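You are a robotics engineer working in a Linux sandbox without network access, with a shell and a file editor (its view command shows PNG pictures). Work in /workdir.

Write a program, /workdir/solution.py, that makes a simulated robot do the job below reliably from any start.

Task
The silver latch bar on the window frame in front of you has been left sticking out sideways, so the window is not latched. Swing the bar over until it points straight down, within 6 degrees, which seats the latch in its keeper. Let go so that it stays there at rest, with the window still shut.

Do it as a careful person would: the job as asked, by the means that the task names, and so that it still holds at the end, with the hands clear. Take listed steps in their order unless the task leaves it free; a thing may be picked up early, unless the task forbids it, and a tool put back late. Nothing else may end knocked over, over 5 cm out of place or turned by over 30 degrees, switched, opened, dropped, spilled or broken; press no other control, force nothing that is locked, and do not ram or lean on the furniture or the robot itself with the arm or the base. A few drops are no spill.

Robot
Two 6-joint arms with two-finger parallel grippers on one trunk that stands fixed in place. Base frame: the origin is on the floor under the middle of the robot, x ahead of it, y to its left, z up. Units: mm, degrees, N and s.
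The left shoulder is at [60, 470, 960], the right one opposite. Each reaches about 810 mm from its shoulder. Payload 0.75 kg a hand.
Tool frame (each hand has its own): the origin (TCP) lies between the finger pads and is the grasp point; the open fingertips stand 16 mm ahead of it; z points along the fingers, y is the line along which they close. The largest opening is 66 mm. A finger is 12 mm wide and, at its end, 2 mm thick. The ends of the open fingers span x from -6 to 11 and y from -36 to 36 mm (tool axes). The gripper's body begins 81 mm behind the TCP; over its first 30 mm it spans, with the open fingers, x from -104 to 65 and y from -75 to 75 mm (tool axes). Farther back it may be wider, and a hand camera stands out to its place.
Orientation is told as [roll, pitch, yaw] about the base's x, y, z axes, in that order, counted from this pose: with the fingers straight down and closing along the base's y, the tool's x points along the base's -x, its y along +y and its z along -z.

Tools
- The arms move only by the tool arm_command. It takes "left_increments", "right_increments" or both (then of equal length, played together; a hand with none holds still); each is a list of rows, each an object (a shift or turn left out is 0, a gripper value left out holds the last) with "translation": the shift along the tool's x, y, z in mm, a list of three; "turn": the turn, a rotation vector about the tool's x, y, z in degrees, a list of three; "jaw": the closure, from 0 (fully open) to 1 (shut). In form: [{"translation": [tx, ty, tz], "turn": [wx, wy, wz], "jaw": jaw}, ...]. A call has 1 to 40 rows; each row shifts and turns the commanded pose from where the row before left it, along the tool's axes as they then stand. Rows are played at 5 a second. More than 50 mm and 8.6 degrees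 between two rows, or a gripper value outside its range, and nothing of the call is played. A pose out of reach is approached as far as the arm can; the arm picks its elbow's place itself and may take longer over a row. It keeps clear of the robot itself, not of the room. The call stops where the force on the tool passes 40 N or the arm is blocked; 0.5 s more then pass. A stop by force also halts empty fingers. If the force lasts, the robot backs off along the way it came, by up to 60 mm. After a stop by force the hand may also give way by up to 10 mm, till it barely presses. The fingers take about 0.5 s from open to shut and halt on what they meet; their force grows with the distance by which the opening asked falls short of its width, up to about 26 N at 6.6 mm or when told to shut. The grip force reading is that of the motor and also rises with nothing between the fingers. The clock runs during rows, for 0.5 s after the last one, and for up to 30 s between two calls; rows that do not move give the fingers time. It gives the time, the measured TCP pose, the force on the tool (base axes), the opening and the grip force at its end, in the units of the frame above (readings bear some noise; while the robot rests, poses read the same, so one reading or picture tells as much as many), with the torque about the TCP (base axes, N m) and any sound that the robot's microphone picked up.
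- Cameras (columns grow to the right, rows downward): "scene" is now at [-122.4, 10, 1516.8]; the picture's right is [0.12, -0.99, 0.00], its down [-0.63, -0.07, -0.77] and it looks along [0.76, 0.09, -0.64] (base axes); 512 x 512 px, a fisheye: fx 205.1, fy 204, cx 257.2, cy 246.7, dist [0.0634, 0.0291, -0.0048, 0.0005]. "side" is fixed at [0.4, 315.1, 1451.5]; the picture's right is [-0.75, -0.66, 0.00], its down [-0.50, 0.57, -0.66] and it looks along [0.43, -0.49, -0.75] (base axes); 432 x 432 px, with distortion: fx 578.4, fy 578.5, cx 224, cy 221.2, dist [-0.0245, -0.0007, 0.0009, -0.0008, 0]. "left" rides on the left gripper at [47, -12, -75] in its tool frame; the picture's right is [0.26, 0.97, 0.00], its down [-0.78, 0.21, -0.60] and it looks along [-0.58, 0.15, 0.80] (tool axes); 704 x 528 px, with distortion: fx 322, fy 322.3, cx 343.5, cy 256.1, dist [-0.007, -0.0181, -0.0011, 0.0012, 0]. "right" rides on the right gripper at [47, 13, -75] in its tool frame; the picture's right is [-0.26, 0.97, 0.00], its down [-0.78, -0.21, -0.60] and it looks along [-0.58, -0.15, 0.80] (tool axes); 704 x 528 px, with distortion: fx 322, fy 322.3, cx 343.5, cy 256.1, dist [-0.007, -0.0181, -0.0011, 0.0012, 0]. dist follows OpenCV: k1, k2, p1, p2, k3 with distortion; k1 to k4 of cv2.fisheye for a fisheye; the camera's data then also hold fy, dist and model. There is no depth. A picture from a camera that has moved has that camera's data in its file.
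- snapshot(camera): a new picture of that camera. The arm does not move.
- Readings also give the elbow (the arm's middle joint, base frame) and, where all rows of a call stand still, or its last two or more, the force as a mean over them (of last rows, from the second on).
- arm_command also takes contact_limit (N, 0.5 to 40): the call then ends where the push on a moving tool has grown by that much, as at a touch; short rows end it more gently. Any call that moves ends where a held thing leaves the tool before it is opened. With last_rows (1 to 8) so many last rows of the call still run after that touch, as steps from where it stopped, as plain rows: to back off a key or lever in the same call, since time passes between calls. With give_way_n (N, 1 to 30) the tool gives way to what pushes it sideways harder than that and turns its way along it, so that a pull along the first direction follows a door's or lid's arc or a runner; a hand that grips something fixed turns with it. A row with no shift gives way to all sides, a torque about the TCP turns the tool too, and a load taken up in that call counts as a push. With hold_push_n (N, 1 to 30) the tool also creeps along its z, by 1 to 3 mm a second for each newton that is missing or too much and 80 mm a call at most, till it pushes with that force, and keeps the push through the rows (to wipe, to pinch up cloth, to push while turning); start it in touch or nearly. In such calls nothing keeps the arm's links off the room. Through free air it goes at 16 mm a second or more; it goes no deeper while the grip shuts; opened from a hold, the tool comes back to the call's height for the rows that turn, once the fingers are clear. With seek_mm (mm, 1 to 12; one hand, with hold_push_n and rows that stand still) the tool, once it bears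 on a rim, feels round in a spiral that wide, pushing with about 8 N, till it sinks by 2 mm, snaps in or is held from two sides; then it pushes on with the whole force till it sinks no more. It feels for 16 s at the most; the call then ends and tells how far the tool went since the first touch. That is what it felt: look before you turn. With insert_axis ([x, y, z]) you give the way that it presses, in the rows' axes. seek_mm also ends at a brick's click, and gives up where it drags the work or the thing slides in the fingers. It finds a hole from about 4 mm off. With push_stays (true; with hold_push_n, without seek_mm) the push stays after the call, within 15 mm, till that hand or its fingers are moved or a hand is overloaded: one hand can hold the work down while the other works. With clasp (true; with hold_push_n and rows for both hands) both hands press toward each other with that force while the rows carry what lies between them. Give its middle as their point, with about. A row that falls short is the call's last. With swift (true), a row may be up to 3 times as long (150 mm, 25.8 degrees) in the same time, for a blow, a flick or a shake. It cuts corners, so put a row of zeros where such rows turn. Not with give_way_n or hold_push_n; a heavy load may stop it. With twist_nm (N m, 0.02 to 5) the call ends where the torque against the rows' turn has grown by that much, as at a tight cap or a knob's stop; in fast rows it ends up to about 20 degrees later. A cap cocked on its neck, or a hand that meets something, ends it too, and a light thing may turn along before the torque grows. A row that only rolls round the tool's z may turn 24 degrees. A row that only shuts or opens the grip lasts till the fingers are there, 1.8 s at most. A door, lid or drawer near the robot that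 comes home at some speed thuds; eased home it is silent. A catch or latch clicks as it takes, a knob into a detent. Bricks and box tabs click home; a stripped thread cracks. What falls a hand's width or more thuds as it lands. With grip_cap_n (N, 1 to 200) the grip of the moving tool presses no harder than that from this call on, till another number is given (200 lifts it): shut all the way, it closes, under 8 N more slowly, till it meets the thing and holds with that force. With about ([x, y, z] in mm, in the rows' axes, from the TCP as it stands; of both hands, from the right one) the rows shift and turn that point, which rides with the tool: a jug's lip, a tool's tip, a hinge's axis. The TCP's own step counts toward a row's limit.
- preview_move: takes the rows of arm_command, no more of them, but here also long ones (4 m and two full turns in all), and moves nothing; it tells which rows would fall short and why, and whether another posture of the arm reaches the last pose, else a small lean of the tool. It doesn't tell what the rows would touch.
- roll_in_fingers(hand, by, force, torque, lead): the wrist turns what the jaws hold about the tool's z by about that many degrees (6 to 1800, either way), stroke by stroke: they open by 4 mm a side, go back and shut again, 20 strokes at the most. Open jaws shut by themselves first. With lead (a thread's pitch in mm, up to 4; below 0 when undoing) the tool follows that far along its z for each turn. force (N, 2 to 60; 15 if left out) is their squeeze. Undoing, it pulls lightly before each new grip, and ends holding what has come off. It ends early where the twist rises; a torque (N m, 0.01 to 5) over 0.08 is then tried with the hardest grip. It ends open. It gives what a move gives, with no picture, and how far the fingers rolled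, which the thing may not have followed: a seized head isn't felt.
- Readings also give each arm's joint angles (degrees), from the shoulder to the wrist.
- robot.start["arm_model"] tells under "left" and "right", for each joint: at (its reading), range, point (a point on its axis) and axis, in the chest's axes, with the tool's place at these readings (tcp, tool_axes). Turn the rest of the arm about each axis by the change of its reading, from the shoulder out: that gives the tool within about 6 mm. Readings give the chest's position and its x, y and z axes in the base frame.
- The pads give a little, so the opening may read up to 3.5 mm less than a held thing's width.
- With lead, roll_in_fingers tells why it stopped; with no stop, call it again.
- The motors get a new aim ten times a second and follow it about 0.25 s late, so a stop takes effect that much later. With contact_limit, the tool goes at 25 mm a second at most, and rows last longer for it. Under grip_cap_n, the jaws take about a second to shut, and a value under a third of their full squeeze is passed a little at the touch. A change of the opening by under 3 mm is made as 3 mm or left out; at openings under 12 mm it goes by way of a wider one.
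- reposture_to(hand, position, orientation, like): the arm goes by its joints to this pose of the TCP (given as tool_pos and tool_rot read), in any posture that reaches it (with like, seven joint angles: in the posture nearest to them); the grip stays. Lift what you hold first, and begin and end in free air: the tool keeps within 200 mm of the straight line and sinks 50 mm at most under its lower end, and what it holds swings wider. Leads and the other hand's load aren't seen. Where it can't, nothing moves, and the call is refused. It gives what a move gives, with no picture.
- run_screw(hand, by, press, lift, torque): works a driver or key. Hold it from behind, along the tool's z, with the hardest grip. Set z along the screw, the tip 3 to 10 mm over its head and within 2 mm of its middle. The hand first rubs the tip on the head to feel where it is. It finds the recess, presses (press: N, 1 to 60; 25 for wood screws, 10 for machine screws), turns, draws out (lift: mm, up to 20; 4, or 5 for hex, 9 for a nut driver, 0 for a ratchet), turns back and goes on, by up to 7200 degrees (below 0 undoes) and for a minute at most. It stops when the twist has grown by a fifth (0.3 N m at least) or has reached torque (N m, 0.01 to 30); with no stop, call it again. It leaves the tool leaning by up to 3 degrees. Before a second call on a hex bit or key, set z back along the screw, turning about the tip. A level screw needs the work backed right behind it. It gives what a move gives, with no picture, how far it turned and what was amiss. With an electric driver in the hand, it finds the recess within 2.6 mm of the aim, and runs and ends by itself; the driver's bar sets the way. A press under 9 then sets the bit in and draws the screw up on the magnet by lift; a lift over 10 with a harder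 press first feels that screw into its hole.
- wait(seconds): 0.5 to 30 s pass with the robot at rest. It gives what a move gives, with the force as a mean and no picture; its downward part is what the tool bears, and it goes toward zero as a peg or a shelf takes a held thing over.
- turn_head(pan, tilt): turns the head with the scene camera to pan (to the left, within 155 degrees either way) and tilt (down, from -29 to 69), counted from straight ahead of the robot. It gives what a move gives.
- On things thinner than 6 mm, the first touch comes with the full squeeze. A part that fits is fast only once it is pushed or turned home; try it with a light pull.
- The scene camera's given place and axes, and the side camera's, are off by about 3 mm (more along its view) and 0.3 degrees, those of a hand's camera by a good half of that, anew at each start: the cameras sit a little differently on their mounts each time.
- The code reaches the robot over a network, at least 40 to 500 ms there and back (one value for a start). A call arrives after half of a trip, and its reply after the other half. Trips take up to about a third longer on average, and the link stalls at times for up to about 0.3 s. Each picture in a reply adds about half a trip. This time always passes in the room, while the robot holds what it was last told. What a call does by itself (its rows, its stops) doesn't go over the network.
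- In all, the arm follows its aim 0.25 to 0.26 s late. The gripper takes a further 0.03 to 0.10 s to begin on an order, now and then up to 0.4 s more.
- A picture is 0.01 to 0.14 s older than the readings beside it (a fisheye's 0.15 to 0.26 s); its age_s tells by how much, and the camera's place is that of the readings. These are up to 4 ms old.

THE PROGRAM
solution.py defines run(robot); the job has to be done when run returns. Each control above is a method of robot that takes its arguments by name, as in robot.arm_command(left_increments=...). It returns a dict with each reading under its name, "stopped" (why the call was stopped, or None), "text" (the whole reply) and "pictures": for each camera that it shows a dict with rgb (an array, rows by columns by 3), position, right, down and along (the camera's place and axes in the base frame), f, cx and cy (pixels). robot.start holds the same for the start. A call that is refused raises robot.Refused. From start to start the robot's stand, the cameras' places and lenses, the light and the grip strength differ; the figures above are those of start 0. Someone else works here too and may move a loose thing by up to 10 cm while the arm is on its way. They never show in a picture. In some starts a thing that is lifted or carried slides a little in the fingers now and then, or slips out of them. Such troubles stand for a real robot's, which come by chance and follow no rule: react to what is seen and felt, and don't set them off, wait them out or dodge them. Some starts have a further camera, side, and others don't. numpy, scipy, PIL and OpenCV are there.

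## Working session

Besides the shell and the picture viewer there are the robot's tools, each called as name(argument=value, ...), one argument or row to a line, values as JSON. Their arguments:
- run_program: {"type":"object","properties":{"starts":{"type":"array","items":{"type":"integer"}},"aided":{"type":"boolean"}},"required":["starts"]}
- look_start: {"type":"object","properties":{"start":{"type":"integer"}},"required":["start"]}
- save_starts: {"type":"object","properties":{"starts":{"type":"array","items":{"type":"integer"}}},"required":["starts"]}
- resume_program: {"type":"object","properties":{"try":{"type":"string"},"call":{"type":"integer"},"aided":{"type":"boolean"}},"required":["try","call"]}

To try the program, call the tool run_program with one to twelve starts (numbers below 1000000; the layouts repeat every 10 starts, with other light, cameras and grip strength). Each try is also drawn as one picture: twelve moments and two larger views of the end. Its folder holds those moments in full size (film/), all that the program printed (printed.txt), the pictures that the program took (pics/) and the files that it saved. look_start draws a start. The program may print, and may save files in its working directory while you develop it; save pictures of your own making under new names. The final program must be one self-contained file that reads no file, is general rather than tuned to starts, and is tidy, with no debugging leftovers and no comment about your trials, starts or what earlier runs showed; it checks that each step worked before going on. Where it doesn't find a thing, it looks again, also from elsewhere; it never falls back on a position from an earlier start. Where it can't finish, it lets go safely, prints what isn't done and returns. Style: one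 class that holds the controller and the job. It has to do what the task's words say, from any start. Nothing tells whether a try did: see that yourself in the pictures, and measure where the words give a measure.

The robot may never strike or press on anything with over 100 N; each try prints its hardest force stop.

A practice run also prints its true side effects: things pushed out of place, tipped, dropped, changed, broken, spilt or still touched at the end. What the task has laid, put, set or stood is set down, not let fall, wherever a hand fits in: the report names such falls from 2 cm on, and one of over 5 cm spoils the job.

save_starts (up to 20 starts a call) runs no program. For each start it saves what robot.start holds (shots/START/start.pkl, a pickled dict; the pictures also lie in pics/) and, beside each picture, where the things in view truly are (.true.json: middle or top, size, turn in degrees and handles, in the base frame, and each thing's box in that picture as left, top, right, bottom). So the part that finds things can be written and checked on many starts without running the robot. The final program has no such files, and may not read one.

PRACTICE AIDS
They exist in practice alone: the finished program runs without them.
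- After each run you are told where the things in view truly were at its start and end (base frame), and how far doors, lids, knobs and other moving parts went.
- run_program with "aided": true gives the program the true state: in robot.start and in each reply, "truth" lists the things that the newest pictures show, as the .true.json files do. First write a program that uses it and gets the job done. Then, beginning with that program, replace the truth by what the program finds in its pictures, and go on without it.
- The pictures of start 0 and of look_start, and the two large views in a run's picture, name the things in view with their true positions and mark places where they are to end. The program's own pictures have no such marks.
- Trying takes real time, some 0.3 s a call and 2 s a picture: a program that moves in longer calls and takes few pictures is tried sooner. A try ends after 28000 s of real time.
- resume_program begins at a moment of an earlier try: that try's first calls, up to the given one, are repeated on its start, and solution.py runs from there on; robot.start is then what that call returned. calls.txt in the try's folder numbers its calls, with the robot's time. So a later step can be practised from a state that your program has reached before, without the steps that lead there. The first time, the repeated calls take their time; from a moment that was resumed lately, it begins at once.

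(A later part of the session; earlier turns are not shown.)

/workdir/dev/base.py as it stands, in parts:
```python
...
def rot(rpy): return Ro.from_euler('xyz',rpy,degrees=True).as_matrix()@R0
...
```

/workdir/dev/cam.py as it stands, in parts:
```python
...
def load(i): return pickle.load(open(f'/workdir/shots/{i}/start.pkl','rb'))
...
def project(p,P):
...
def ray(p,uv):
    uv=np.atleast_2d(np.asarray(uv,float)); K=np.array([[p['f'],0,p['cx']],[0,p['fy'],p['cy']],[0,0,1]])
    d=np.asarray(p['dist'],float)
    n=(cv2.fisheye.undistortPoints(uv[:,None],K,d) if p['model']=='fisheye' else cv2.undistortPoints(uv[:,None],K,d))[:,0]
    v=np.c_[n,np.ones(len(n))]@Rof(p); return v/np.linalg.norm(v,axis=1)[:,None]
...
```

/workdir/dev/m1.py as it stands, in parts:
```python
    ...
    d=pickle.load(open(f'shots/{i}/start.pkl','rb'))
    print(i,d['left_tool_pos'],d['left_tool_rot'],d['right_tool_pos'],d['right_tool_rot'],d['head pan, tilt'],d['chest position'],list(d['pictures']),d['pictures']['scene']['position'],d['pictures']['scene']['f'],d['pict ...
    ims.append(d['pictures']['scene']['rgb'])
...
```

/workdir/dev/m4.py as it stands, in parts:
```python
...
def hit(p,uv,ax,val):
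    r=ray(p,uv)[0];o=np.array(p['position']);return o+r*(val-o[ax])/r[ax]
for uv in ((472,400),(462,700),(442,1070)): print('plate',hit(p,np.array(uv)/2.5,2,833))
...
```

View /workdir/dev/sheet.png

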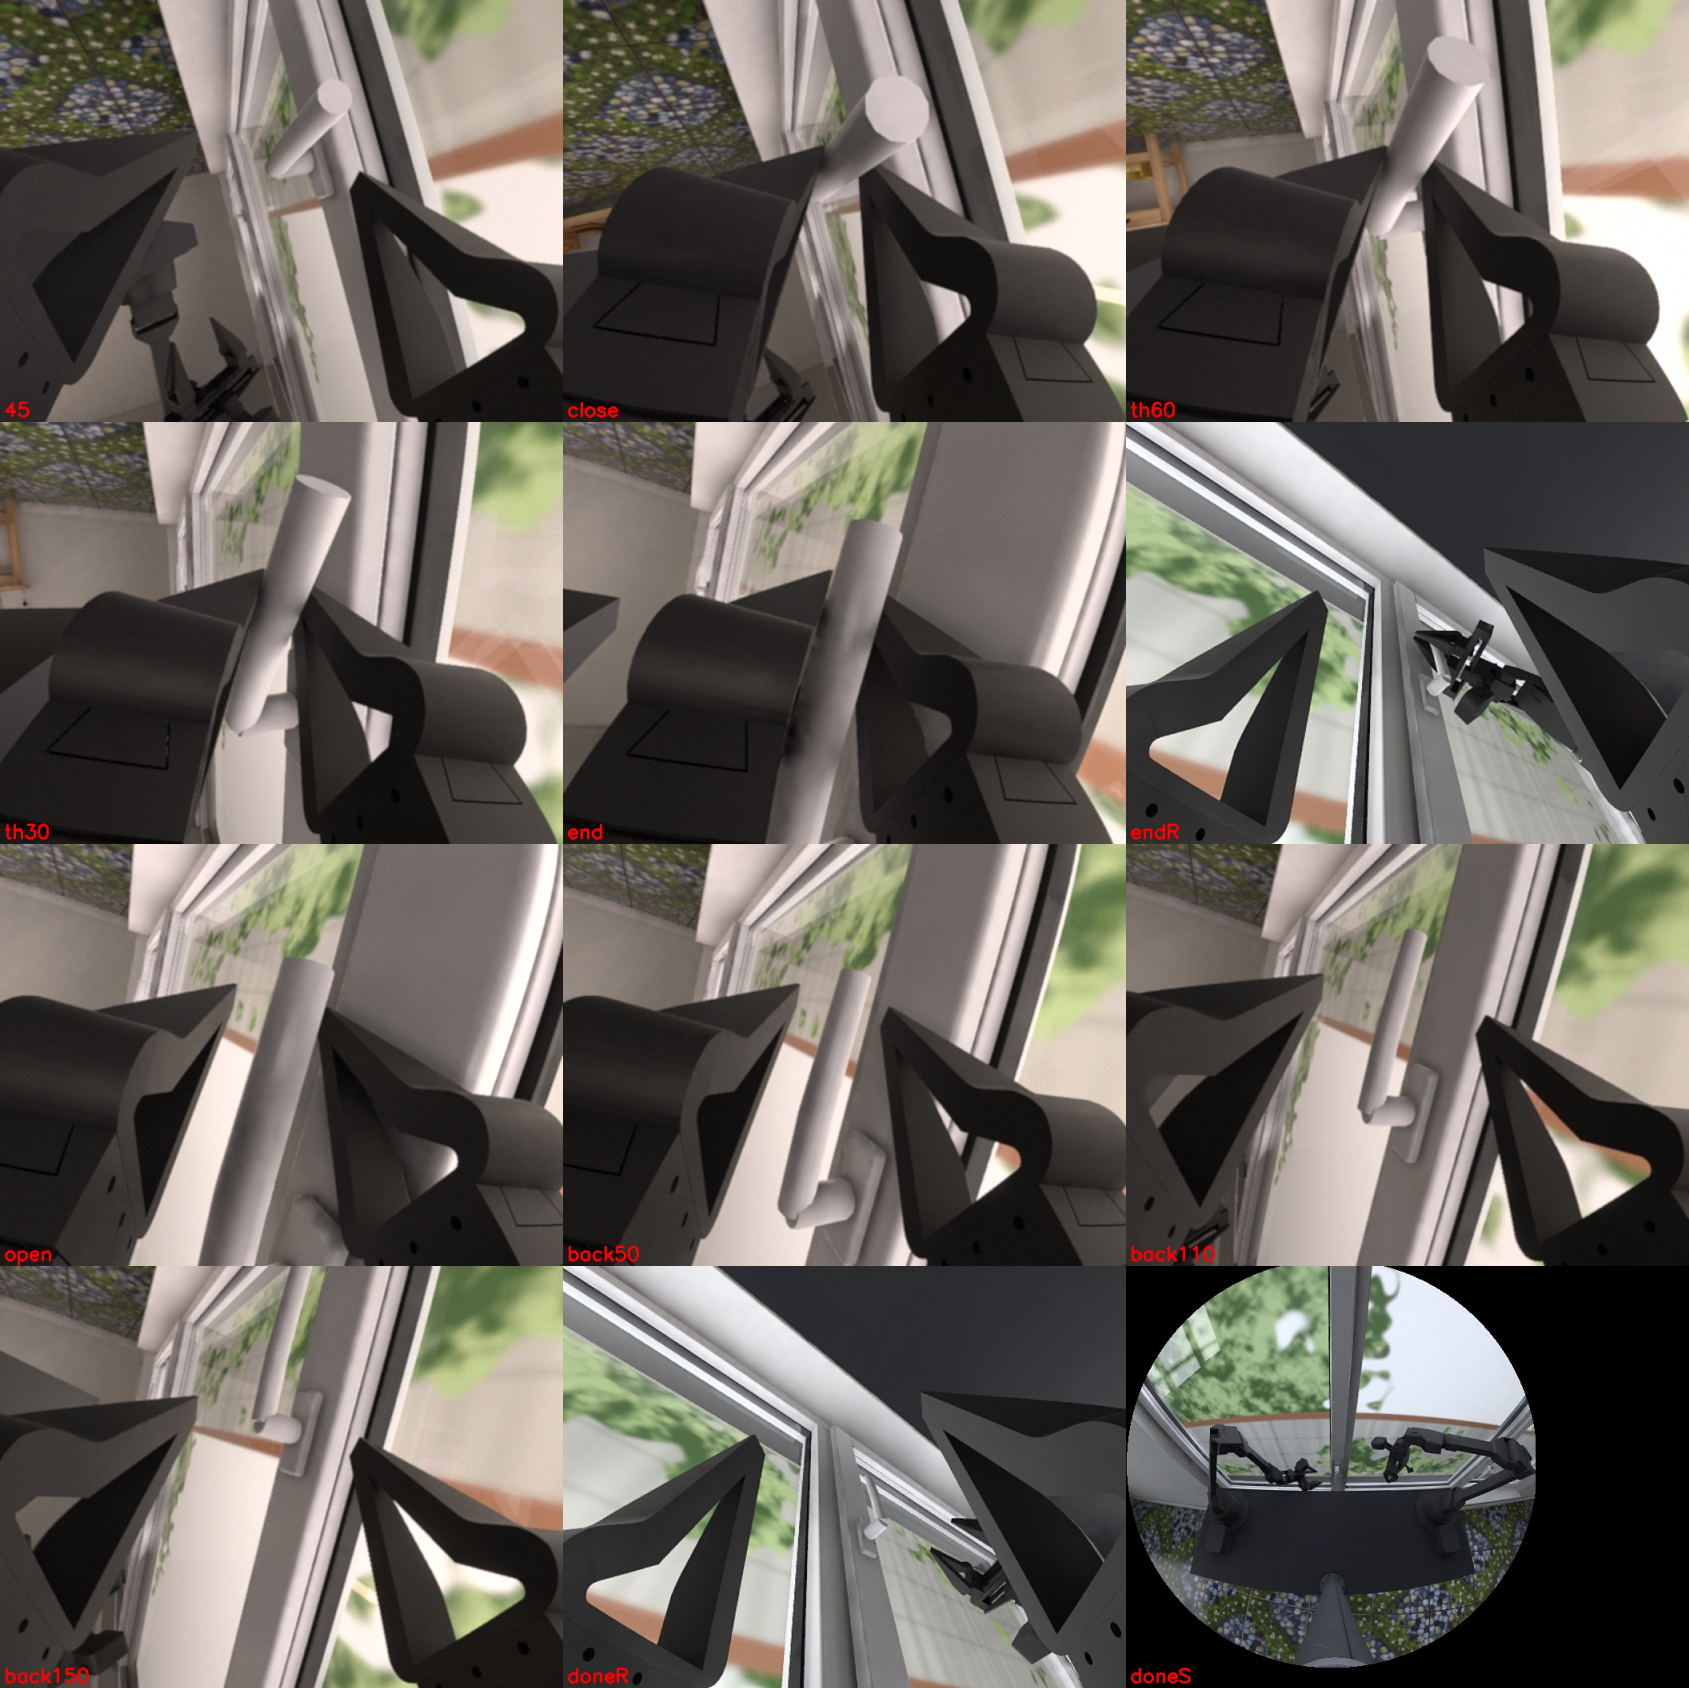

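```bash
cd /workdir/dev; cat > vis0.py <<'E'
from cam import *
from scipy.spatial.transform import Rotation as Ro
from scipy.optimize import least_squares
def pics(run):
    log=pickle.load(open(f'/workdir/runs/{run}/log.pkl','rb'));out={}
    for tag,r,c in log:
        for cn,p in r['pictures'].items():
            t=[t for t in r.get('truth',[]) if 'handle' in t['name']]
            out[tag]=dict(p,cam=cn,rep=r,true=t[0] if t else None)
    return out
def segs(p):
    g=cv2.cvtColor(p['rgb'],cv2.COLOR_RGB2GRAY)
    L=cv2.createLineSegmentDetector().detect(g)[0][:,0]
    ln=np.hypot(*(L[:,2:]-L[:,:2]).T);L=L[ln>25];ln=ln[ln>25]
    # drop those beside dark fingers
    mid=(L[:,:2]+L[:,2:])/2
    dark=cv2.dilate(cv2.morphologyEx((g<75).astype(np.uint8),cv2.MORPH_OPEN,np.ones((9,9))),np.ones((9,9)))
    k=dark[mid[:,1].astype(int).clip(0,g.shape[0]-1),mid[:,0].astype(int).clip(0,g.shape[1]-1)]==0
    return L[k],ln[k]
def level(p):
    L,ln=segs(p);a,b=ray(p,L[:,:2]),ray(p,L[:,2:])
    n=np.cross(a,b);n/=np.linalg.norm(n,axis=1)[:,None];m=a+b;m/=np.linalg.norm(m,axis=1)[:,None]
    def res(W):
        R=Ro.from_rotvec(W).as_matrix().reshape(-1,3,3)[:,1:]
        return (R@n.T)/np.sqrt(np.maximum(1-(R@m.T)**2,.02))
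    g=np.radians(np.arange(-9,9.1,1));W=np.array(np.meshgrid(g,g,g)).reshape(3,-1).T
    sc=(np.exp(-.5*(np.abs(res(W)).min(1)/.012)**2)*ln).sum(1)/ln.sum()*np.exp(-.5*(W**2).sum(1)/np.radians(12)**2)
    w=W[sc.argmax()]
    for s in (.015,.008,.005):
        r=res(w)[0];k=np.abs(r).argmin(0);i=np.arange(len(k));wt=np.sqrt(ln/50)*np.exp(-.25*(r[k,i]/s)**2)
        o=least_squares(lambda w:np.r_[res(w)[0][k,i]*wt/.005,w/.1],w);w=o.x
    sd=np.degrees(np.sqrt(np.diag(np.linalg.inv(o.jac.T@o.jac))))
    R=Ro.from_rotvec(w).as_matrix();q=dict(p)
    for c in('right','down','along'): q[c]=R@np.array(p[c])
    r=np.abs(res(w)[0]);return q,np.degrees(w),sd,(L,np.where(r.min(0)<.012,r.argmin(0),-1))
if __name__=='__main__':
    for run in ('003_start0','003_start1','003_start2'):
        for tag,p in pics(run).items():
            if p['cam']=='scene': continue
            q,w,sd,(L,k)=level(p);print(run,tag,w.round(1),sd.round(2),(k==0).sum(),(k==1).sum(),(k<0).sum())
E
python3 vis0.py
```

```text
003_start0 Llook [ 2.  -1.9 -1.9] [0.1  0.12 0.06] 25 24 19
003_start0 Rlook [-1.8  2.6  1.1] [0.06 0.09 0.04] 29 30 34
003_start0 150 [ 2.1 -1.4 -2.3] [0.06 0.04 0.05] 14 37 42
003_start0 90 [ 1.9 -1.  -2.8] [0.06 0.04 0.05] 8 37 36
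003_start0 45 [ 1.9 -1.1 -2.8] [0.05 0.04 0.05] 10 36 32
003_start0 0 [ 2.  -1.1 -2.7] [0.06 0.04 0.04] 15 39 38
003_start0 close [ 2.  -1.1 -2.8] [0.09 0.05 0.06] 10 23 25
003_start0 th60 [ 2.  -0.8 -2.9] [0.08 0.06 0.05] 11 25 23
003_start0 th30 [ 1.9 -0.7 -2.9] [0.08 0.08 0.04] 12 14 28
003_start0 end [ 1.9 -0.7 -3. ] [0.09 0.09 0.04] 11 18 27
003_start0 endR [-1.9  2.6  1.2] [0.1  0.19 0.06] 27 20 40
003_start0 open [ 1.8 -0.8 -3. ] [0.08 0.06 0.04] 11 24 38
003_start0 back50 [ 1.9 -0.4 -3.1] [0.06 0.04 0.04] 11 31 34
003_start0 back110 [ 1.8 -0.2 -3.2] [0.11 0.05 0.06] 11 40 35
003_start0 back150 [ 1.9 -0.5 -3.1] [0.07 0.04 0.04] 16 37 36
003_start0 doneR [-2.   2.8  1.1] [0.12 0.24 0.06] 29 18 38
003_start1 Llook [-2.6 -2.1  0.9] [0.07 0.09 0.05] 23 19 21
003_start1 Rlook [ 1.5  4.8 -1.8] [0.15 0.18 0.08] 30 9 40
003_start1 150 [-2.8  1.8 -2.5] [0.05 0.05 0.05] 13 36 41
003_start1 90 [-3.4 -0.1 -0.8] [0.06 0.04 0.05] 15 35 38
003_start1 45 [-3.5 -0.3 -0.7] [0.06 0.05 0.04] 11 33 31
003_start1 0 [-3.5 -0.4 -0.8] [0.06 0.05 0.05] 15 27 31
003_start1 close [-3.3 -0.2 -0.7] [0.09 0.06 0.06] 9 24 24
003_start1 th60 [-3.4 -0.2 -0.6] [0.09 0.07 0.04] 8 24 43
003_start1 th30 [-3.6 -0.2 -0.7] [0.08 0.08 0.04] 9 17 32
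003_start1 th0 [-3.5 -0.3 -0.7] [0.07 0.07 0.04] 9 23 32
003_start1 th-30 [-3.4 -0.5 -0.7] [0.07 0.07 0.05] 10 24 23
003_start1 end [-3.3 -0.5 -0.6] [0.06 0.07 0.04] 7 25 26
003_start1 endR [ 1.6  4.6 -1.7] [0.12 0.15 0.07] 26 15 28
003_start1 open [-3.4 -0.5 -0.6] [0.06 0.07 0.05] 10 28 32
003_start1 back50 [-3.5 -0.5 -0.6] [0.05 0.08 0.03] 9 24 27
003_start1 back110 [-3.6 -0.5 -0.5] [0.05 0.06 0.03] 11 30 36
003_start1 back150 [-3.3 -0.3 -0.5] [0.06 0.07 0.05] 11 29 41
003_start1 doneR [ 1.7  4.5 -1.6] [0.12 0.15 0.07] 27 11 29
003_start2 Llook [-2.3  1.7  0.7] [0.11 0.13 0.06] 24 13 27
003_start2 Rlook [-1.3  1.9 -3.8] [0.11 0.18 0.06] 31 17 32
003_start2 150 [-2.1  0.5  2. ] [0.06 0.04 0.05] 17 36 40
003_start2 90 [-1.9  0.1  2.2] [0.05 0.03 0.05] 18 33 39
003_start2 45 [-2.   0.1  2.3] [0.06 0.04 0.05] 15 37 45
003_start2 0 [-1.8  0.3  2.3] [0.04 0.03 0.05] 14 46 31
003_start2 close [-1.9  0.2  2.2] [0.08 0.05 0.05] 14 32 32
003_start2 th60 [-1.5  0.   2.6] [0.1  0.06 0.04] 14 24 44
003_start2 th30 [-1.7 -0.1  2.6] [0.1  0.08 0.04] 10 20 37
003_start2 th0 [-1.8  0.1  2.6] [0.07 0.08 0.04] 12 16 31
003_start2 th-30 [-1.8  0.2  2.4] [0.07 0.08 0.04] 14 22 25
003_start2 end [-1.8  0.2  2.5] [0.06 0.08 0.04] 12 21 25
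003_start2 endR [-1.3  2.  -3.8] [0.13 0.21 0.07] 22 14 30
003_start2 open [-1.8  0.3  2.5] [0.06 0.09 0.04] 9 22 45
003_start2 back50 [-1.6 -0.   2.6] [0.07 0.09 0.04] 15 16 38
003_start2 back110 [-1.5 -0.2  2.7] [0.05 0.05 0.03] 13 27 37
003_start2 back150 [-1.5 -0.   2.6] [0.06 0.05 0.05] 14 28 42
003_start2 doneR [-1.3  1.9 -3.8] [0.11 0.17 0.06] 25 20 19
```

```bash
cd /workdir/dev; cat > m5.py <<'E'
from vis0 import *
P=pics('003_start1');Q=pics('003_start2')
def crop(p,x0,y0,w,h,s):
    im=cv2.resize(p['rgb'][y0:y0+h,x0:x0+w],None,fx=s,fy=s,interpolation=cv2.INTER_CUBIC).copy()
    for x in range((x0//20+1)*20,x0+w,20): cv2.line(im,(int((x-x0+.5)*s),0),(int((x-x0+.5)*s),6),(255,0,0));cv2.putText(im,str(x),(int((x-x0)*s)-12,18),0,.35,(255,0,0))
    for y in range((y0//20+1)*20,y0+h,20): cv2.line(im,(0,int((y-y0+.5)*s)),(6,int((y-y0+.5)*s)),(255,0,0));cv2.putText(im,str(y),(8,int((y-y0)*s)+4),0,.35,(255,0,0))
    return im
cv2.imwrite('z.png',np.hstack([crop(P['back110'],220,80,260,340,2.5),crop(Q['90'],220,40,260,340,2.5)])[:,:,::-1])
E
python3 m5.py
```

```text
(no output)
```

View /workdir/dev/z.png

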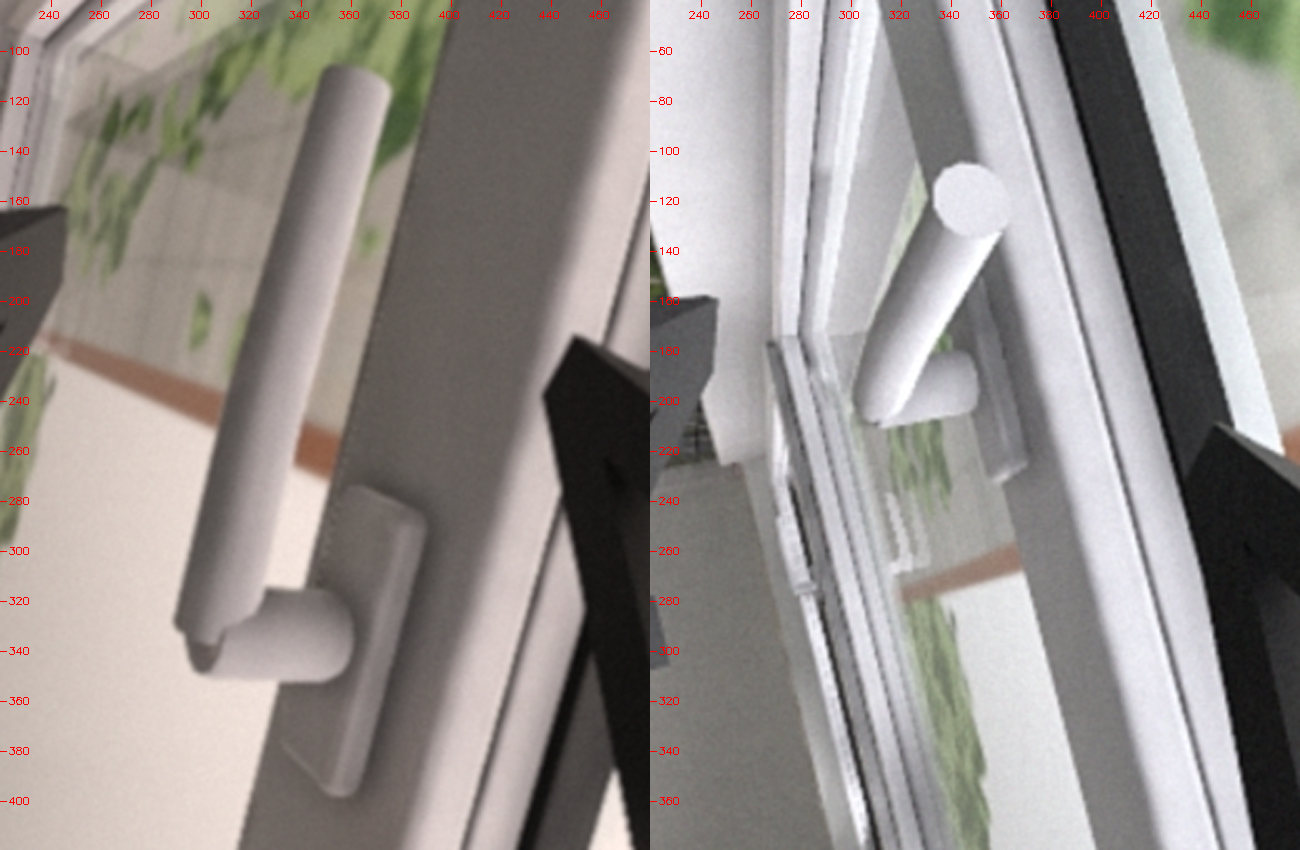

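```bash
cd /workdir/dev; cat > m6.py <<'E'
from vis0 import *
S=[load(i)['pictures']['left'] for i in range(20)]
# align all finger masks to their mean, then show
ms=[cv2.GaussianBlur((cv2.cvtColor(p['rgb'],cv2.COLOR_RGB2GRAY)<85).astype(np.float32),(0,0),1) for p in S]
out=[]
for name,(x0,y0) in (('neg',(185,130)),('pos',(420,190))):
    T=ms[0][y0:y0+85,x0:x0+75];d=[]
    for m in ms:
        r=cv2.matchTemplate(m[y0-25:y0+110,x0-25:x0+100],T,cv2.TM_SQDIFF);k=np.unravel_index(r.argmin(),r.shape);d.append((k[1]-25,k[0]-25))
    d=np.array(d);print(name,d.T,d.mean(0),d.std(0))
    mu=d.mean(0)
    im=np.mean([cv2.warpAffine(p['rgb'].astype(np.float32),np.float32([[1,0,mu[0]-a],[0,1,mu[1]-b]]),(704,528)) for p,(a,b) in zip(S,d)],0)
    im=(255*(im/255)**.6).astype(np.uint8)
    X0,Y0,w,h,s=(100,120,180,220,4) if name=='neg' else (400,180,180,220,4)
    im=cv2.resize(im[Y0:Y0+h,X0:X0+w],None,fx=s,fy=s,interpolation=cv2.INTER_CUBIC).copy()
    for x in range((X0//20+1)*20,X0+w,20): cv2.line(im,(int((x-X0+.5)*s),0),(int((x-X0+.5)*s),6),(255,0,0));cv2.putText(im,str(x),(int((x-X0)*s)-12,18),0,.35,(255,0,0))
    for y in range((Y0//20+1)*20,Y0+h,20): cv2.line(im,(0,int((y-Y0+.5)*s)),(6,int((y-Y0+.5)*s)),(255,0,0));cv2.putText(im,str(y),(8,int((y-Y0)*s)+4),0,.35,(255,0,0))
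    out.append(im)
cv2.imwrite('z.png',np.hstack(out)[:,:,::-1])
from base import rot
for i in range(4):
    d=load(i);R=rot(d['left_tool_rot']);p=d['pictures']['left'];print((p['position']-np.array(d['left_tool_pos']))@R,(Rof(p)@R).round(3).tolist())
E
python3 m6.py
```

```text
neg [[  0   3   2  -2   0   4 -13   2  -7  -3 -10  -7  -8  -4  -6  -8  -5  -4
    1  -9]
 [  0  15  12  11   5  -4   0  12   3   9  -1   2   2   5   4   3   0   5
   10  10]] [-3.7   5.15] [4.70212718 5.09190534]
pos [[  0  -6 -10  -7  -2  -2 -11  -8  -9  -9 -14  -9  -9  -8 -10  -8  -5  -5
   -4  -3]
 [  0  12   7   7   5   1   2   9 -13 -12   0  -6   2   5   5   2   2   7
    9  10]] [-6.95  2.7 ] [3.42746262 6.51229606]
[ 47.49414604 -11.24372721 -75.25333674] [[0.255, 0.967, 0.001], [-0.776, 0.205, -0.597], [-0.577, 0.151, 0.803]]
[ 46.43435139 -13.29064191 -75.4409693 ] [[0.257, 0.967, -0.0], [-0.775, 0.206, -0.598], [-0.578, 0.154, 0.802]]
[ 46.50355443 -11.82462737 -75.18322694] [[0.255, 0.967, 0.0], [-0.775, 0.205, -0.597], [-0.578, 0.152, 0.802]]
[ 46.13331607 -13.02350564 -75.21678968] [[0.257, 0.966, -0.001], [-0.776, 0.206, -0.596], [-0.576, 0.154, 0.803]]
```

View /workdir/dev/z.png

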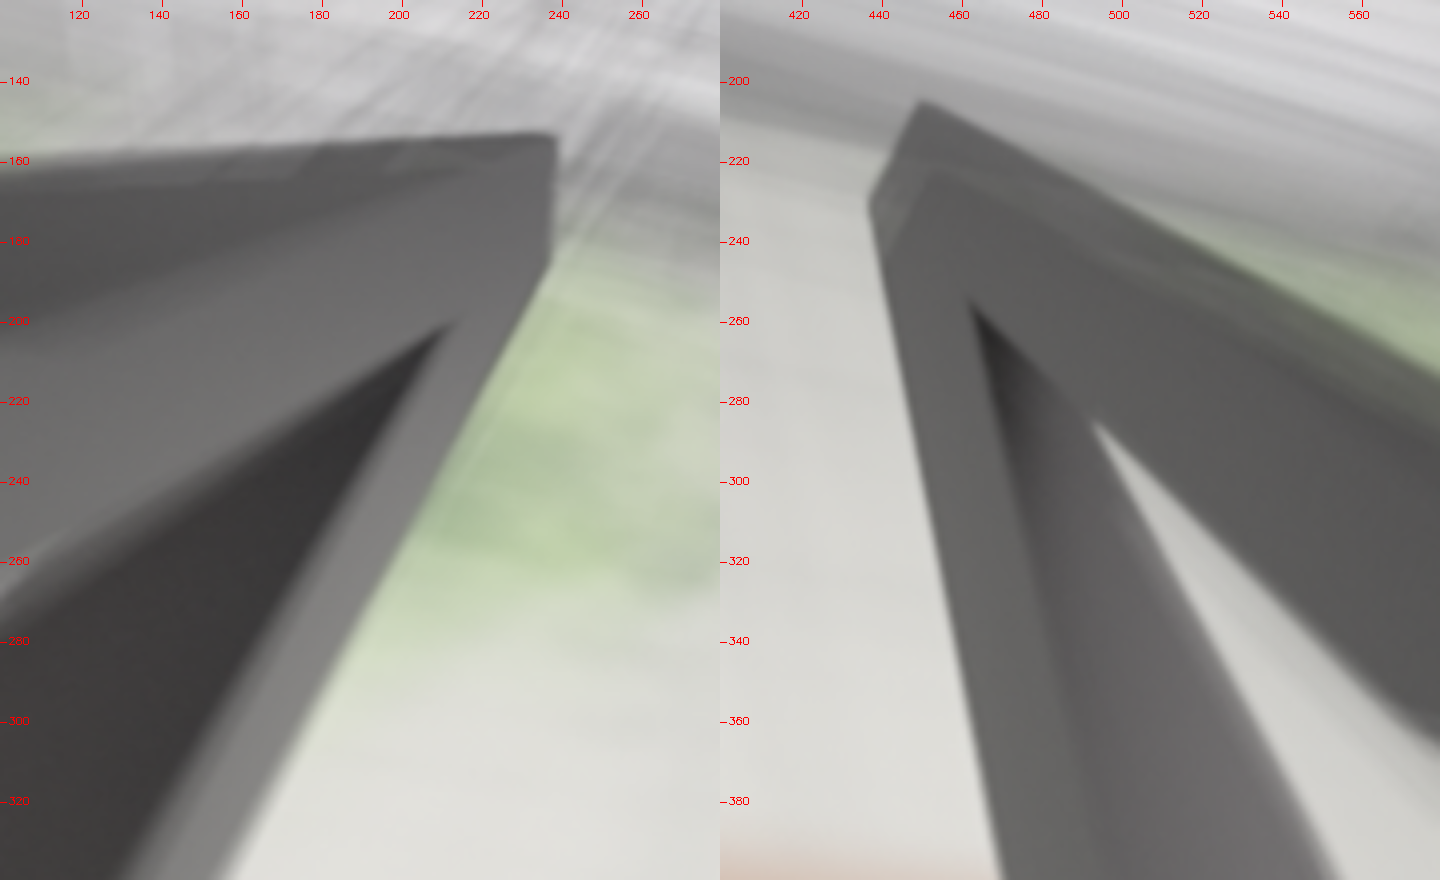

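```bash
cd /workdir/dev; cat > m7.py <<'E'
from vis0 import *
from base import rot
C=[];RR=[]
for i in range(20):
    d=load(i);R=rot(d['left_tool_rot']);p=d['pictures']['left'];C.append((p['position']-np.array(d['left_tool_pos']))@R);RR.append(Rof(p)@R)
print(np.mean(C,0),np.std(C,0))
q=dict(p,position=np.mean(C,0));q['right'],q['down'],q['along']=np.mean(RR,0)
def hit(p,uv,ax,val):
    r=ray(p,uv)[0];o=np.array(p['position']);return o+r*(val-o[ax])/r[ax]
for uv,y in (((239,153),-33),((237,186),-33),((450,204),33),((436,230),33),((156,339),-33),((470,399),33),((100,159),-36),((580,274),36)):
    print(uv,hit(q,uv,1,y).round(1),hit(q,uv,2,16).round(1))
print(np.round(C,1).T)
E
python3 m7.py
```

```text
[ 47.24695068 -12.51995143 -75.21302493] [0.80548342 0.87688817 0.1187925 ]
(239, 153) [ 10.2 -33.   14. ] [  9.4 -33.5  16. ]
(237, 186) [ -0.2 -33.   14.5] [ -1.  -33.3  16. ]
(450, 204) [ 9.2 33.  18. ] [10. 32. 16.]
(436, 230) [-1.3 33.  18.4] [-0.  31.8 16. ]
(156, 339) [ -5.3 -33.  -38.6] [-83.7 -63.5  16. ]
(470, 399) [-12.6  33.  -36.2] [-92.5  93.9  16. ]
(100, 159) [ 27.9 -36.  -39.8] [ -2.6 -73.   16. ]
(580, 274) [ 23.4  36.  -32.8] [-3.9 91.8 16. ]
[[ 47.5  46.4  46.5  46.1  46.2  46.8  48.4  48.3  48.5  47.   48.3  47.5
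   46.3  47.   46.9  47.9  47.7  48.2  46.9  46.3]
 [-11.2 -13.3 -11.8 -13.  -11.6 -13.6 -12.9 -13.  -12.3 -11.5 -12.7 -13.7
  -13.7 -11.4 -13.5 -13.  -11.4 -12.  -11.4 -13.3]
 [-75.3 -75.4 -75.2 -75.2 -75.2 -75.3 -75.3 -75.2 -75.3 -75.1 -75.1 -75.1
  -75.2 -75.1 -75.4 -75.1 -75.3 -75.1 -75.  -75.4]]
```

```bash
cd /workdir/dev; cat > vis1.py <<'E'
from vis0 import *
from scipy.ndimage import map_coordinates
SH=dict(L=122.,x0=-44.,x1=-44.,x2=-40.,r0=9.,r1=8.,r2=7.3,rn=9.5,xb=-8.,ry=14.,rz=33.)
def unit(v): return v/np.linalg.norm(v,axis=-1,keepdims=True)
def quad(s,a,b,c): return a*2*(s-.5)*(s-1)-b*4*s*(s-1)+c*2*s*(s-.5)
def tube(C,A,rad,eye):
    v=eye-C;v=v-(v*A).sum(1,keepdims=True)*A;d=np.linalg.norm(v,axis=1,keepdims=True);v=v/d;s=np.cross(A,v);k=np.minimum(rad[:,None]/d,.99)
    return np.vstack([C+rad[:,None]*(k*v+g*np.sqrt(1-k*k)*s) for g in(1,-1)]),np.vstack([A,A])
def outline(pv,th,eye,S=SH):
    X=np.array([1.,0,0]);u=np.array([0,np.sin(np.radians(th)),-np.cos(np.radians(th))]);t=np.cross(X,u)
    def cl(s): return pv+np.outer(s*S['L'],u)+np.outer(quad(s,S['x0'],S['x1'],S['x2']),X)
    s=np.linspace(.1,.97,16);C=cl(s);A=unit(cl(s+.01)-C)
    P1,T1=tube(C,A,quad(s,S['r0'],S['r1'],S['r2']),eye)
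    a=np.linspace(0,2*np.pi,16,endpoint=False);n=np.cross(t,A[-1]);E=cl(np.array([1.]))
    o=np.outer(np.cos(a),n)+np.outer(np.sin(a),t);P2=E+S['r2']*o;T2=np.cross(A[-1],o)
    v=unit(eye-P2);k2=((v@A[-1])>0)!=((v*o).sum(1)>0)
    k2&=np.abs((v*o).sum(1))>.15*np.sqrt(1-(v@A[-1])**2)
    xs=np.linspace(S['xb']-3,-40,8);P3,T3=tube(pv+np.outer(xs,X),np.tile(X,(8,1)),np.full(8,S['rn']),eye)
    o=np.outer(np.cos(a),u)+np.outer(np.sin(a),t);P4=pv+S['xb']*X+S['rn']*o;T4=np.cross(X,o);k4=(unit(eye-P4)*o).sum(1)>.15
    P=np.vstack([P1,P2,P3,P4]);T=np.vstack([T1,T2,T3,T4]);part=np.repeat([0,1,2,3],[32,16,16,16])
    vis=np.r_[np.ones(32,bool),k2,np.ones(16,bool),k4]
    B=cl(np.linspace(0,1,25));v=unit(eye-P);d=B[None]-P[:,None];al=(d*v[:,None]).sum(2)
    hid=((np.linalg.norm(d-al[...,None]*v[:,None],axis=2)<S['r0']+.5)&(al>-5)).any(1)&(part>=2)
    return P,T,part,vis&~hid
def maps(p):
    f=cv2.GaussianBlur(p['rgb'].astype(np.float32),(0,0),1.0)
    gx=cv2.Sobel(f,-1,1,0,scale=1/8);gy=cv2.Sobel(f,-1,0,1,scale=1/8)
    xx,yy,xy=(gx*gx).mean(2),(gy*gy).mean(2),(gx*gy).mean(2)
    c=max(2.,6*np.median(xx+yy))
    p['A']=(xx-yy)/(xx+yy+c);p['B']=2*xy/(xx+yy+c);p['xx'],p['yy'],p['xy']=xx,yy,xy;p['c']=c
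    return p
def templ(p,P,T):
    uv=project(p,P);d=unit(project(p,P+T)-uv);return uv,np.c_[d[:,1],-d[:,0]]
def sweep(p,uv,n,w,h):
    H,W=p['A'].shape;pad=2*h+1
    if p.get('pad')!=pad: p['pad']=pad;p['Ap']=np.pad(p['A'],pad);p['Bp']=np.pad(p['B'],pad)
    out=np.zeros((2*h+1,2*h+1),np.float32)
    for (x,y),(a,b),k in zip(np.round(uv).astype(int),n,w):
        if -h<=x<W+h and -h<=y<H+h:
            sl=np.s_[y+pad-h:y+pad+h+1,x+pad-h:x+pad+h+1];out+=np.float32(k*(a*a-b*b))*p['Ap'][sl]+np.float32(k*2*a*b)*p['Bp'][sl]
    return out
def wts(part):
    w=np.array([.45,.2,.25,.1])[part]/np.maximum(np.bincount(part,minlength=4),[1,5,6,4])[part];return w/w.sum()
def local(p,pv,th,reach=25,S=SH):
    eye=np.array(p['position']);D=np.linalg.norm(pv-eye);best=(-9,)
    mid=pv+[-42,60*np.sin(np.radians(th)),-60*np.cos(np.radians(th))];v=unit(mid-eye);D=np.linalg.norm(mid-eye)
    a=unit(np.cross(v,[.3,.5,.8]));b=np.cross(v,a);st=max(1.2,D/p['f']*1.5)
    P,T,part,k=outline(pv,th,eye,S);P,T,w=P[k],T[k],wts(part[k]);uv,n=templ(p,P,T)
    g=np.arange(-reach,reach+.1,st);gd=np.arange(-reach,reach+.1,4*st)
    sh=np.array(np.meshgrid(g,g,gd)).reshape(3,-1).T@np.array([a,b,v])
    uv=project(p,(P[None]+sh[:,None]).reshape(-1,3)).reshape(len(sh),-1,2).astype(np.float32)
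    sc=np.concatenate([cv2.remap(p['A'],u,None,1)@(w*(n[:,0]**2-n[:,1]**2))+cv2.remap(p['B'],u,None,1)@(w*2*n[:,0]*n[:,1]) for u in np.array_split(uv,len(uv)//30000+1)])
    return pv+sh[sc.argmax()],sc.max()
def edges(p,uv,n,h):
    s=np.arange(-h,h+.01,.25);q=(uv[:,None]+s[None,:,None]*n[:,None]).astype(np.float32)
    xx,yy,xy=[cv2.remap(p[k],q,None,cv2.INTER_CUBIC) for k in('xx','yy','xy')]
    e=np.sqrt(np.maximum((xx-yy)*(n[:,:1]**2-n[:,1:]**2)+4*xy*n[:,:1]*n[:,1:],0))
    pk=np.zeros_like(e);pk[:,1:-1]=np.where((e[:,1:-1]>=e[:,2:])&(e[:,1:-1]>e[:,:-2]),e[:,1:-1],0)
    k=(np.sqrt(pk)*np.exp(-.5*(s/(.8*h))**2)).argmax(1);m=pk[np.arange(len(k)),k]
    return uv+s[k][:,None]*n,m/np.sqrt(m*m+4*p['c'])
def refine(p,pv,th,S=SH,free=False):
    eye=np.array(p['position']);x=np.r_[pv,th];x0=x.copy()
    for h in (4,3,2):
        P,T,part,k=outline(x[:3],x[3],eye,S);uv,n=templ(p,P[k],T[k]);tg,w=edges(p,uv,n,h)
        f=lambda x:np.r_[w*((project(p,outline(x[:3],x[3],eye,S)[0][k])-tg)*n).sum(1),(x-x0)/[30,30,30,30 if free else .01]]
        x=least_squares(f,x,loss='cauchy',f_scale=.7).x
    return x[:3],x[3],(k,tg,n,w)
def draw(p,pv,th,S=SH,sc=2,half=130):
    P,T,part,k=outline(pv,th,np.array(p['position']),S);uv=project(p,P[k]);c=uv.mean(0);half=max(np.abs(uv-c).max()*1.2,30);sc=200/half
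    im=cv2.warpAffine(p['rgb'],np.array([[sc,0,200-sc*c[0]],[0,sc,200-sc*c[1]]]),(400,400),flags=cv2.INTER_CUBIC)
    for q in (uv-c)*sc+200: cv2.circle(im,(int(q[0]*16),int(q[1]*16)),20,(255,0,0),-1,cv2.LINE_AA,4)
    return im
def sheet(ims,n=5,name='z.png'):
    ims=list(ims)
    while len(ims)%n: ims.append(ims[0]*0)
    cv2.imwrite(name,np.vstack([np.hstack(ims[i:i+n]) for i in range(0,len(ims),n)])[:,:,::-1])
if __name__=='__main__':
    V=[]
    for run in ('003_start0','003_start1','003_start2'):
        for tag,p in pics(run).items():
            if tag in('Llook','Rlook','150','90','45','back50','back110'):
                q=maps(level(p)[0]);pv=np.array(p['true']['pivot']);th=p['true']['now']
                e,s=local(q,pv,th);V.append([run+tag,q,e,th,pv,s])
    keys=['L','x1','x2','r0','r1','r2','rn','xb'];S=dict(SH)
    for it in range(4):
        ms=[]
        for v in V:
            v[2],_,m=refine(v[1],v[2],v[3],S);ms.append(m)
        def f(x):
            S2=dict(S,**dict(zip(keys,x)));out=[]
            for i,(v,(k,tg,n,w)) in enumerate(zip(V,ms)):
                pv=x[8+3*i:11+3*i];out+=[w*((project(v[1],outline(pv,v[3],np.array(v[1]['position']),S2)[0][k])-tg)*n).sum(1)]
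            return np.r_[np.concatenate(out),(x[0]-122)*10]
        x=least_squares(f,np.r_[[S[k] for k in keys],np.concatenate([v[2] for v in V])],loss='cauchy',f_scale=.7,max_nfev=12).x
        S.update(zip(keys,x[:8].round(2).tolist()));print(S)
        for i,v in enumerate(V): v[2]=x[8+3*i:11+3*i]
    for v in V: print(v[0],(v[2]-v[4]).round(1),round(v[5],2))
    sheet([draw(v[1],v[2],v[3],S) for v in V][:20])
E
time python3 vis1.py
```

```text
{'L': 122.01, 'x0': -44.0, 'x1': -44.4, 'x2': -41.39, 'r0': 9.02, 'r1': 8.51, 'r2': 7.42, 'rn': 10.09, 'xb': -8.68, 'ry': 14.0, 'rz': 33.0}
{'L': 122.0, 'x0': -44.0, 'x1': -44.24, 'x2': -41.5, 'r0': 9.09, 'r1': 8.55, 'r2': 7.56, 'rn': 10.33, 'xb': -8.51, 'ry': 14.0, 'rz': 33.0}
{'L': 122.0, 'x0': -44.0, 'x1': -44.22, 'x2': -41.51, 'r0': 9.1, 'r1': 8.57, 'r2': 7.56, 'rn': 10.38, 'xb': -8.49, 'ry': 14.0, 'rz': 33.0}
{'L': 122.0, 'x0': -44.0, 'x1': -44.22, 'x2': -41.52, 'r0': 9.11, 'r1': 8.56, 'r2': 7.58, 'rn': 10.37, 'xb': -8.47, 'ry': 14.0, 'rz': 33.0}
003_start0Llook [-1.3 -2.3 -1.8] 0.72
003_start0Rlook [-8.3  1.8  0.3] 0.74
003_start0150 [ 1.9  1.  -1.2] 0.79
003_start090 [2.9 2.7 0.7] 0.78
003_start045 [3.8 3.5 1.2] 0.62
003_start0back50 [10.1 -4.8  3.4] 0.59
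003_start0back110 [7.1 2.5 1.1] 0.64
003_start1Llook [17.7  5.9 -3.1] 0.75
003_start1Rlook [  2.9   7.2 -11.3] 0.82
003_start1150 [24.8  0.7 -2.1] 0.73
003_start190 [19.5  0.3 -3.5] 0.7
003_start145 [19.2  0.9 -2.8] 0.62
003_start1back50 [20.8  3.8 -1.7] 0.69
003_start1back110 [20.8  2.5 -2.1] 0.7
003_start2Llook [ 10.2  -4.2 -10.9] 0.66
003_start2Rlook [ 1.2  3.6 -3.3] 0.81
003_start2150 [  5.  -10.   -5.1] 0.75
003_start290 [  2.9 -10.   -4.3] 0.72
003_start245 [ 2.4 -9.3 -3.6] 0.7
003_start2back50 [ 3.3 -5.6 -2.9] 0.61
003_start2back110 [ 3.3 -6.9 -3. ] 0.63
real	0m34.116s
user	0m35.712s
sys	0m0.711s
```

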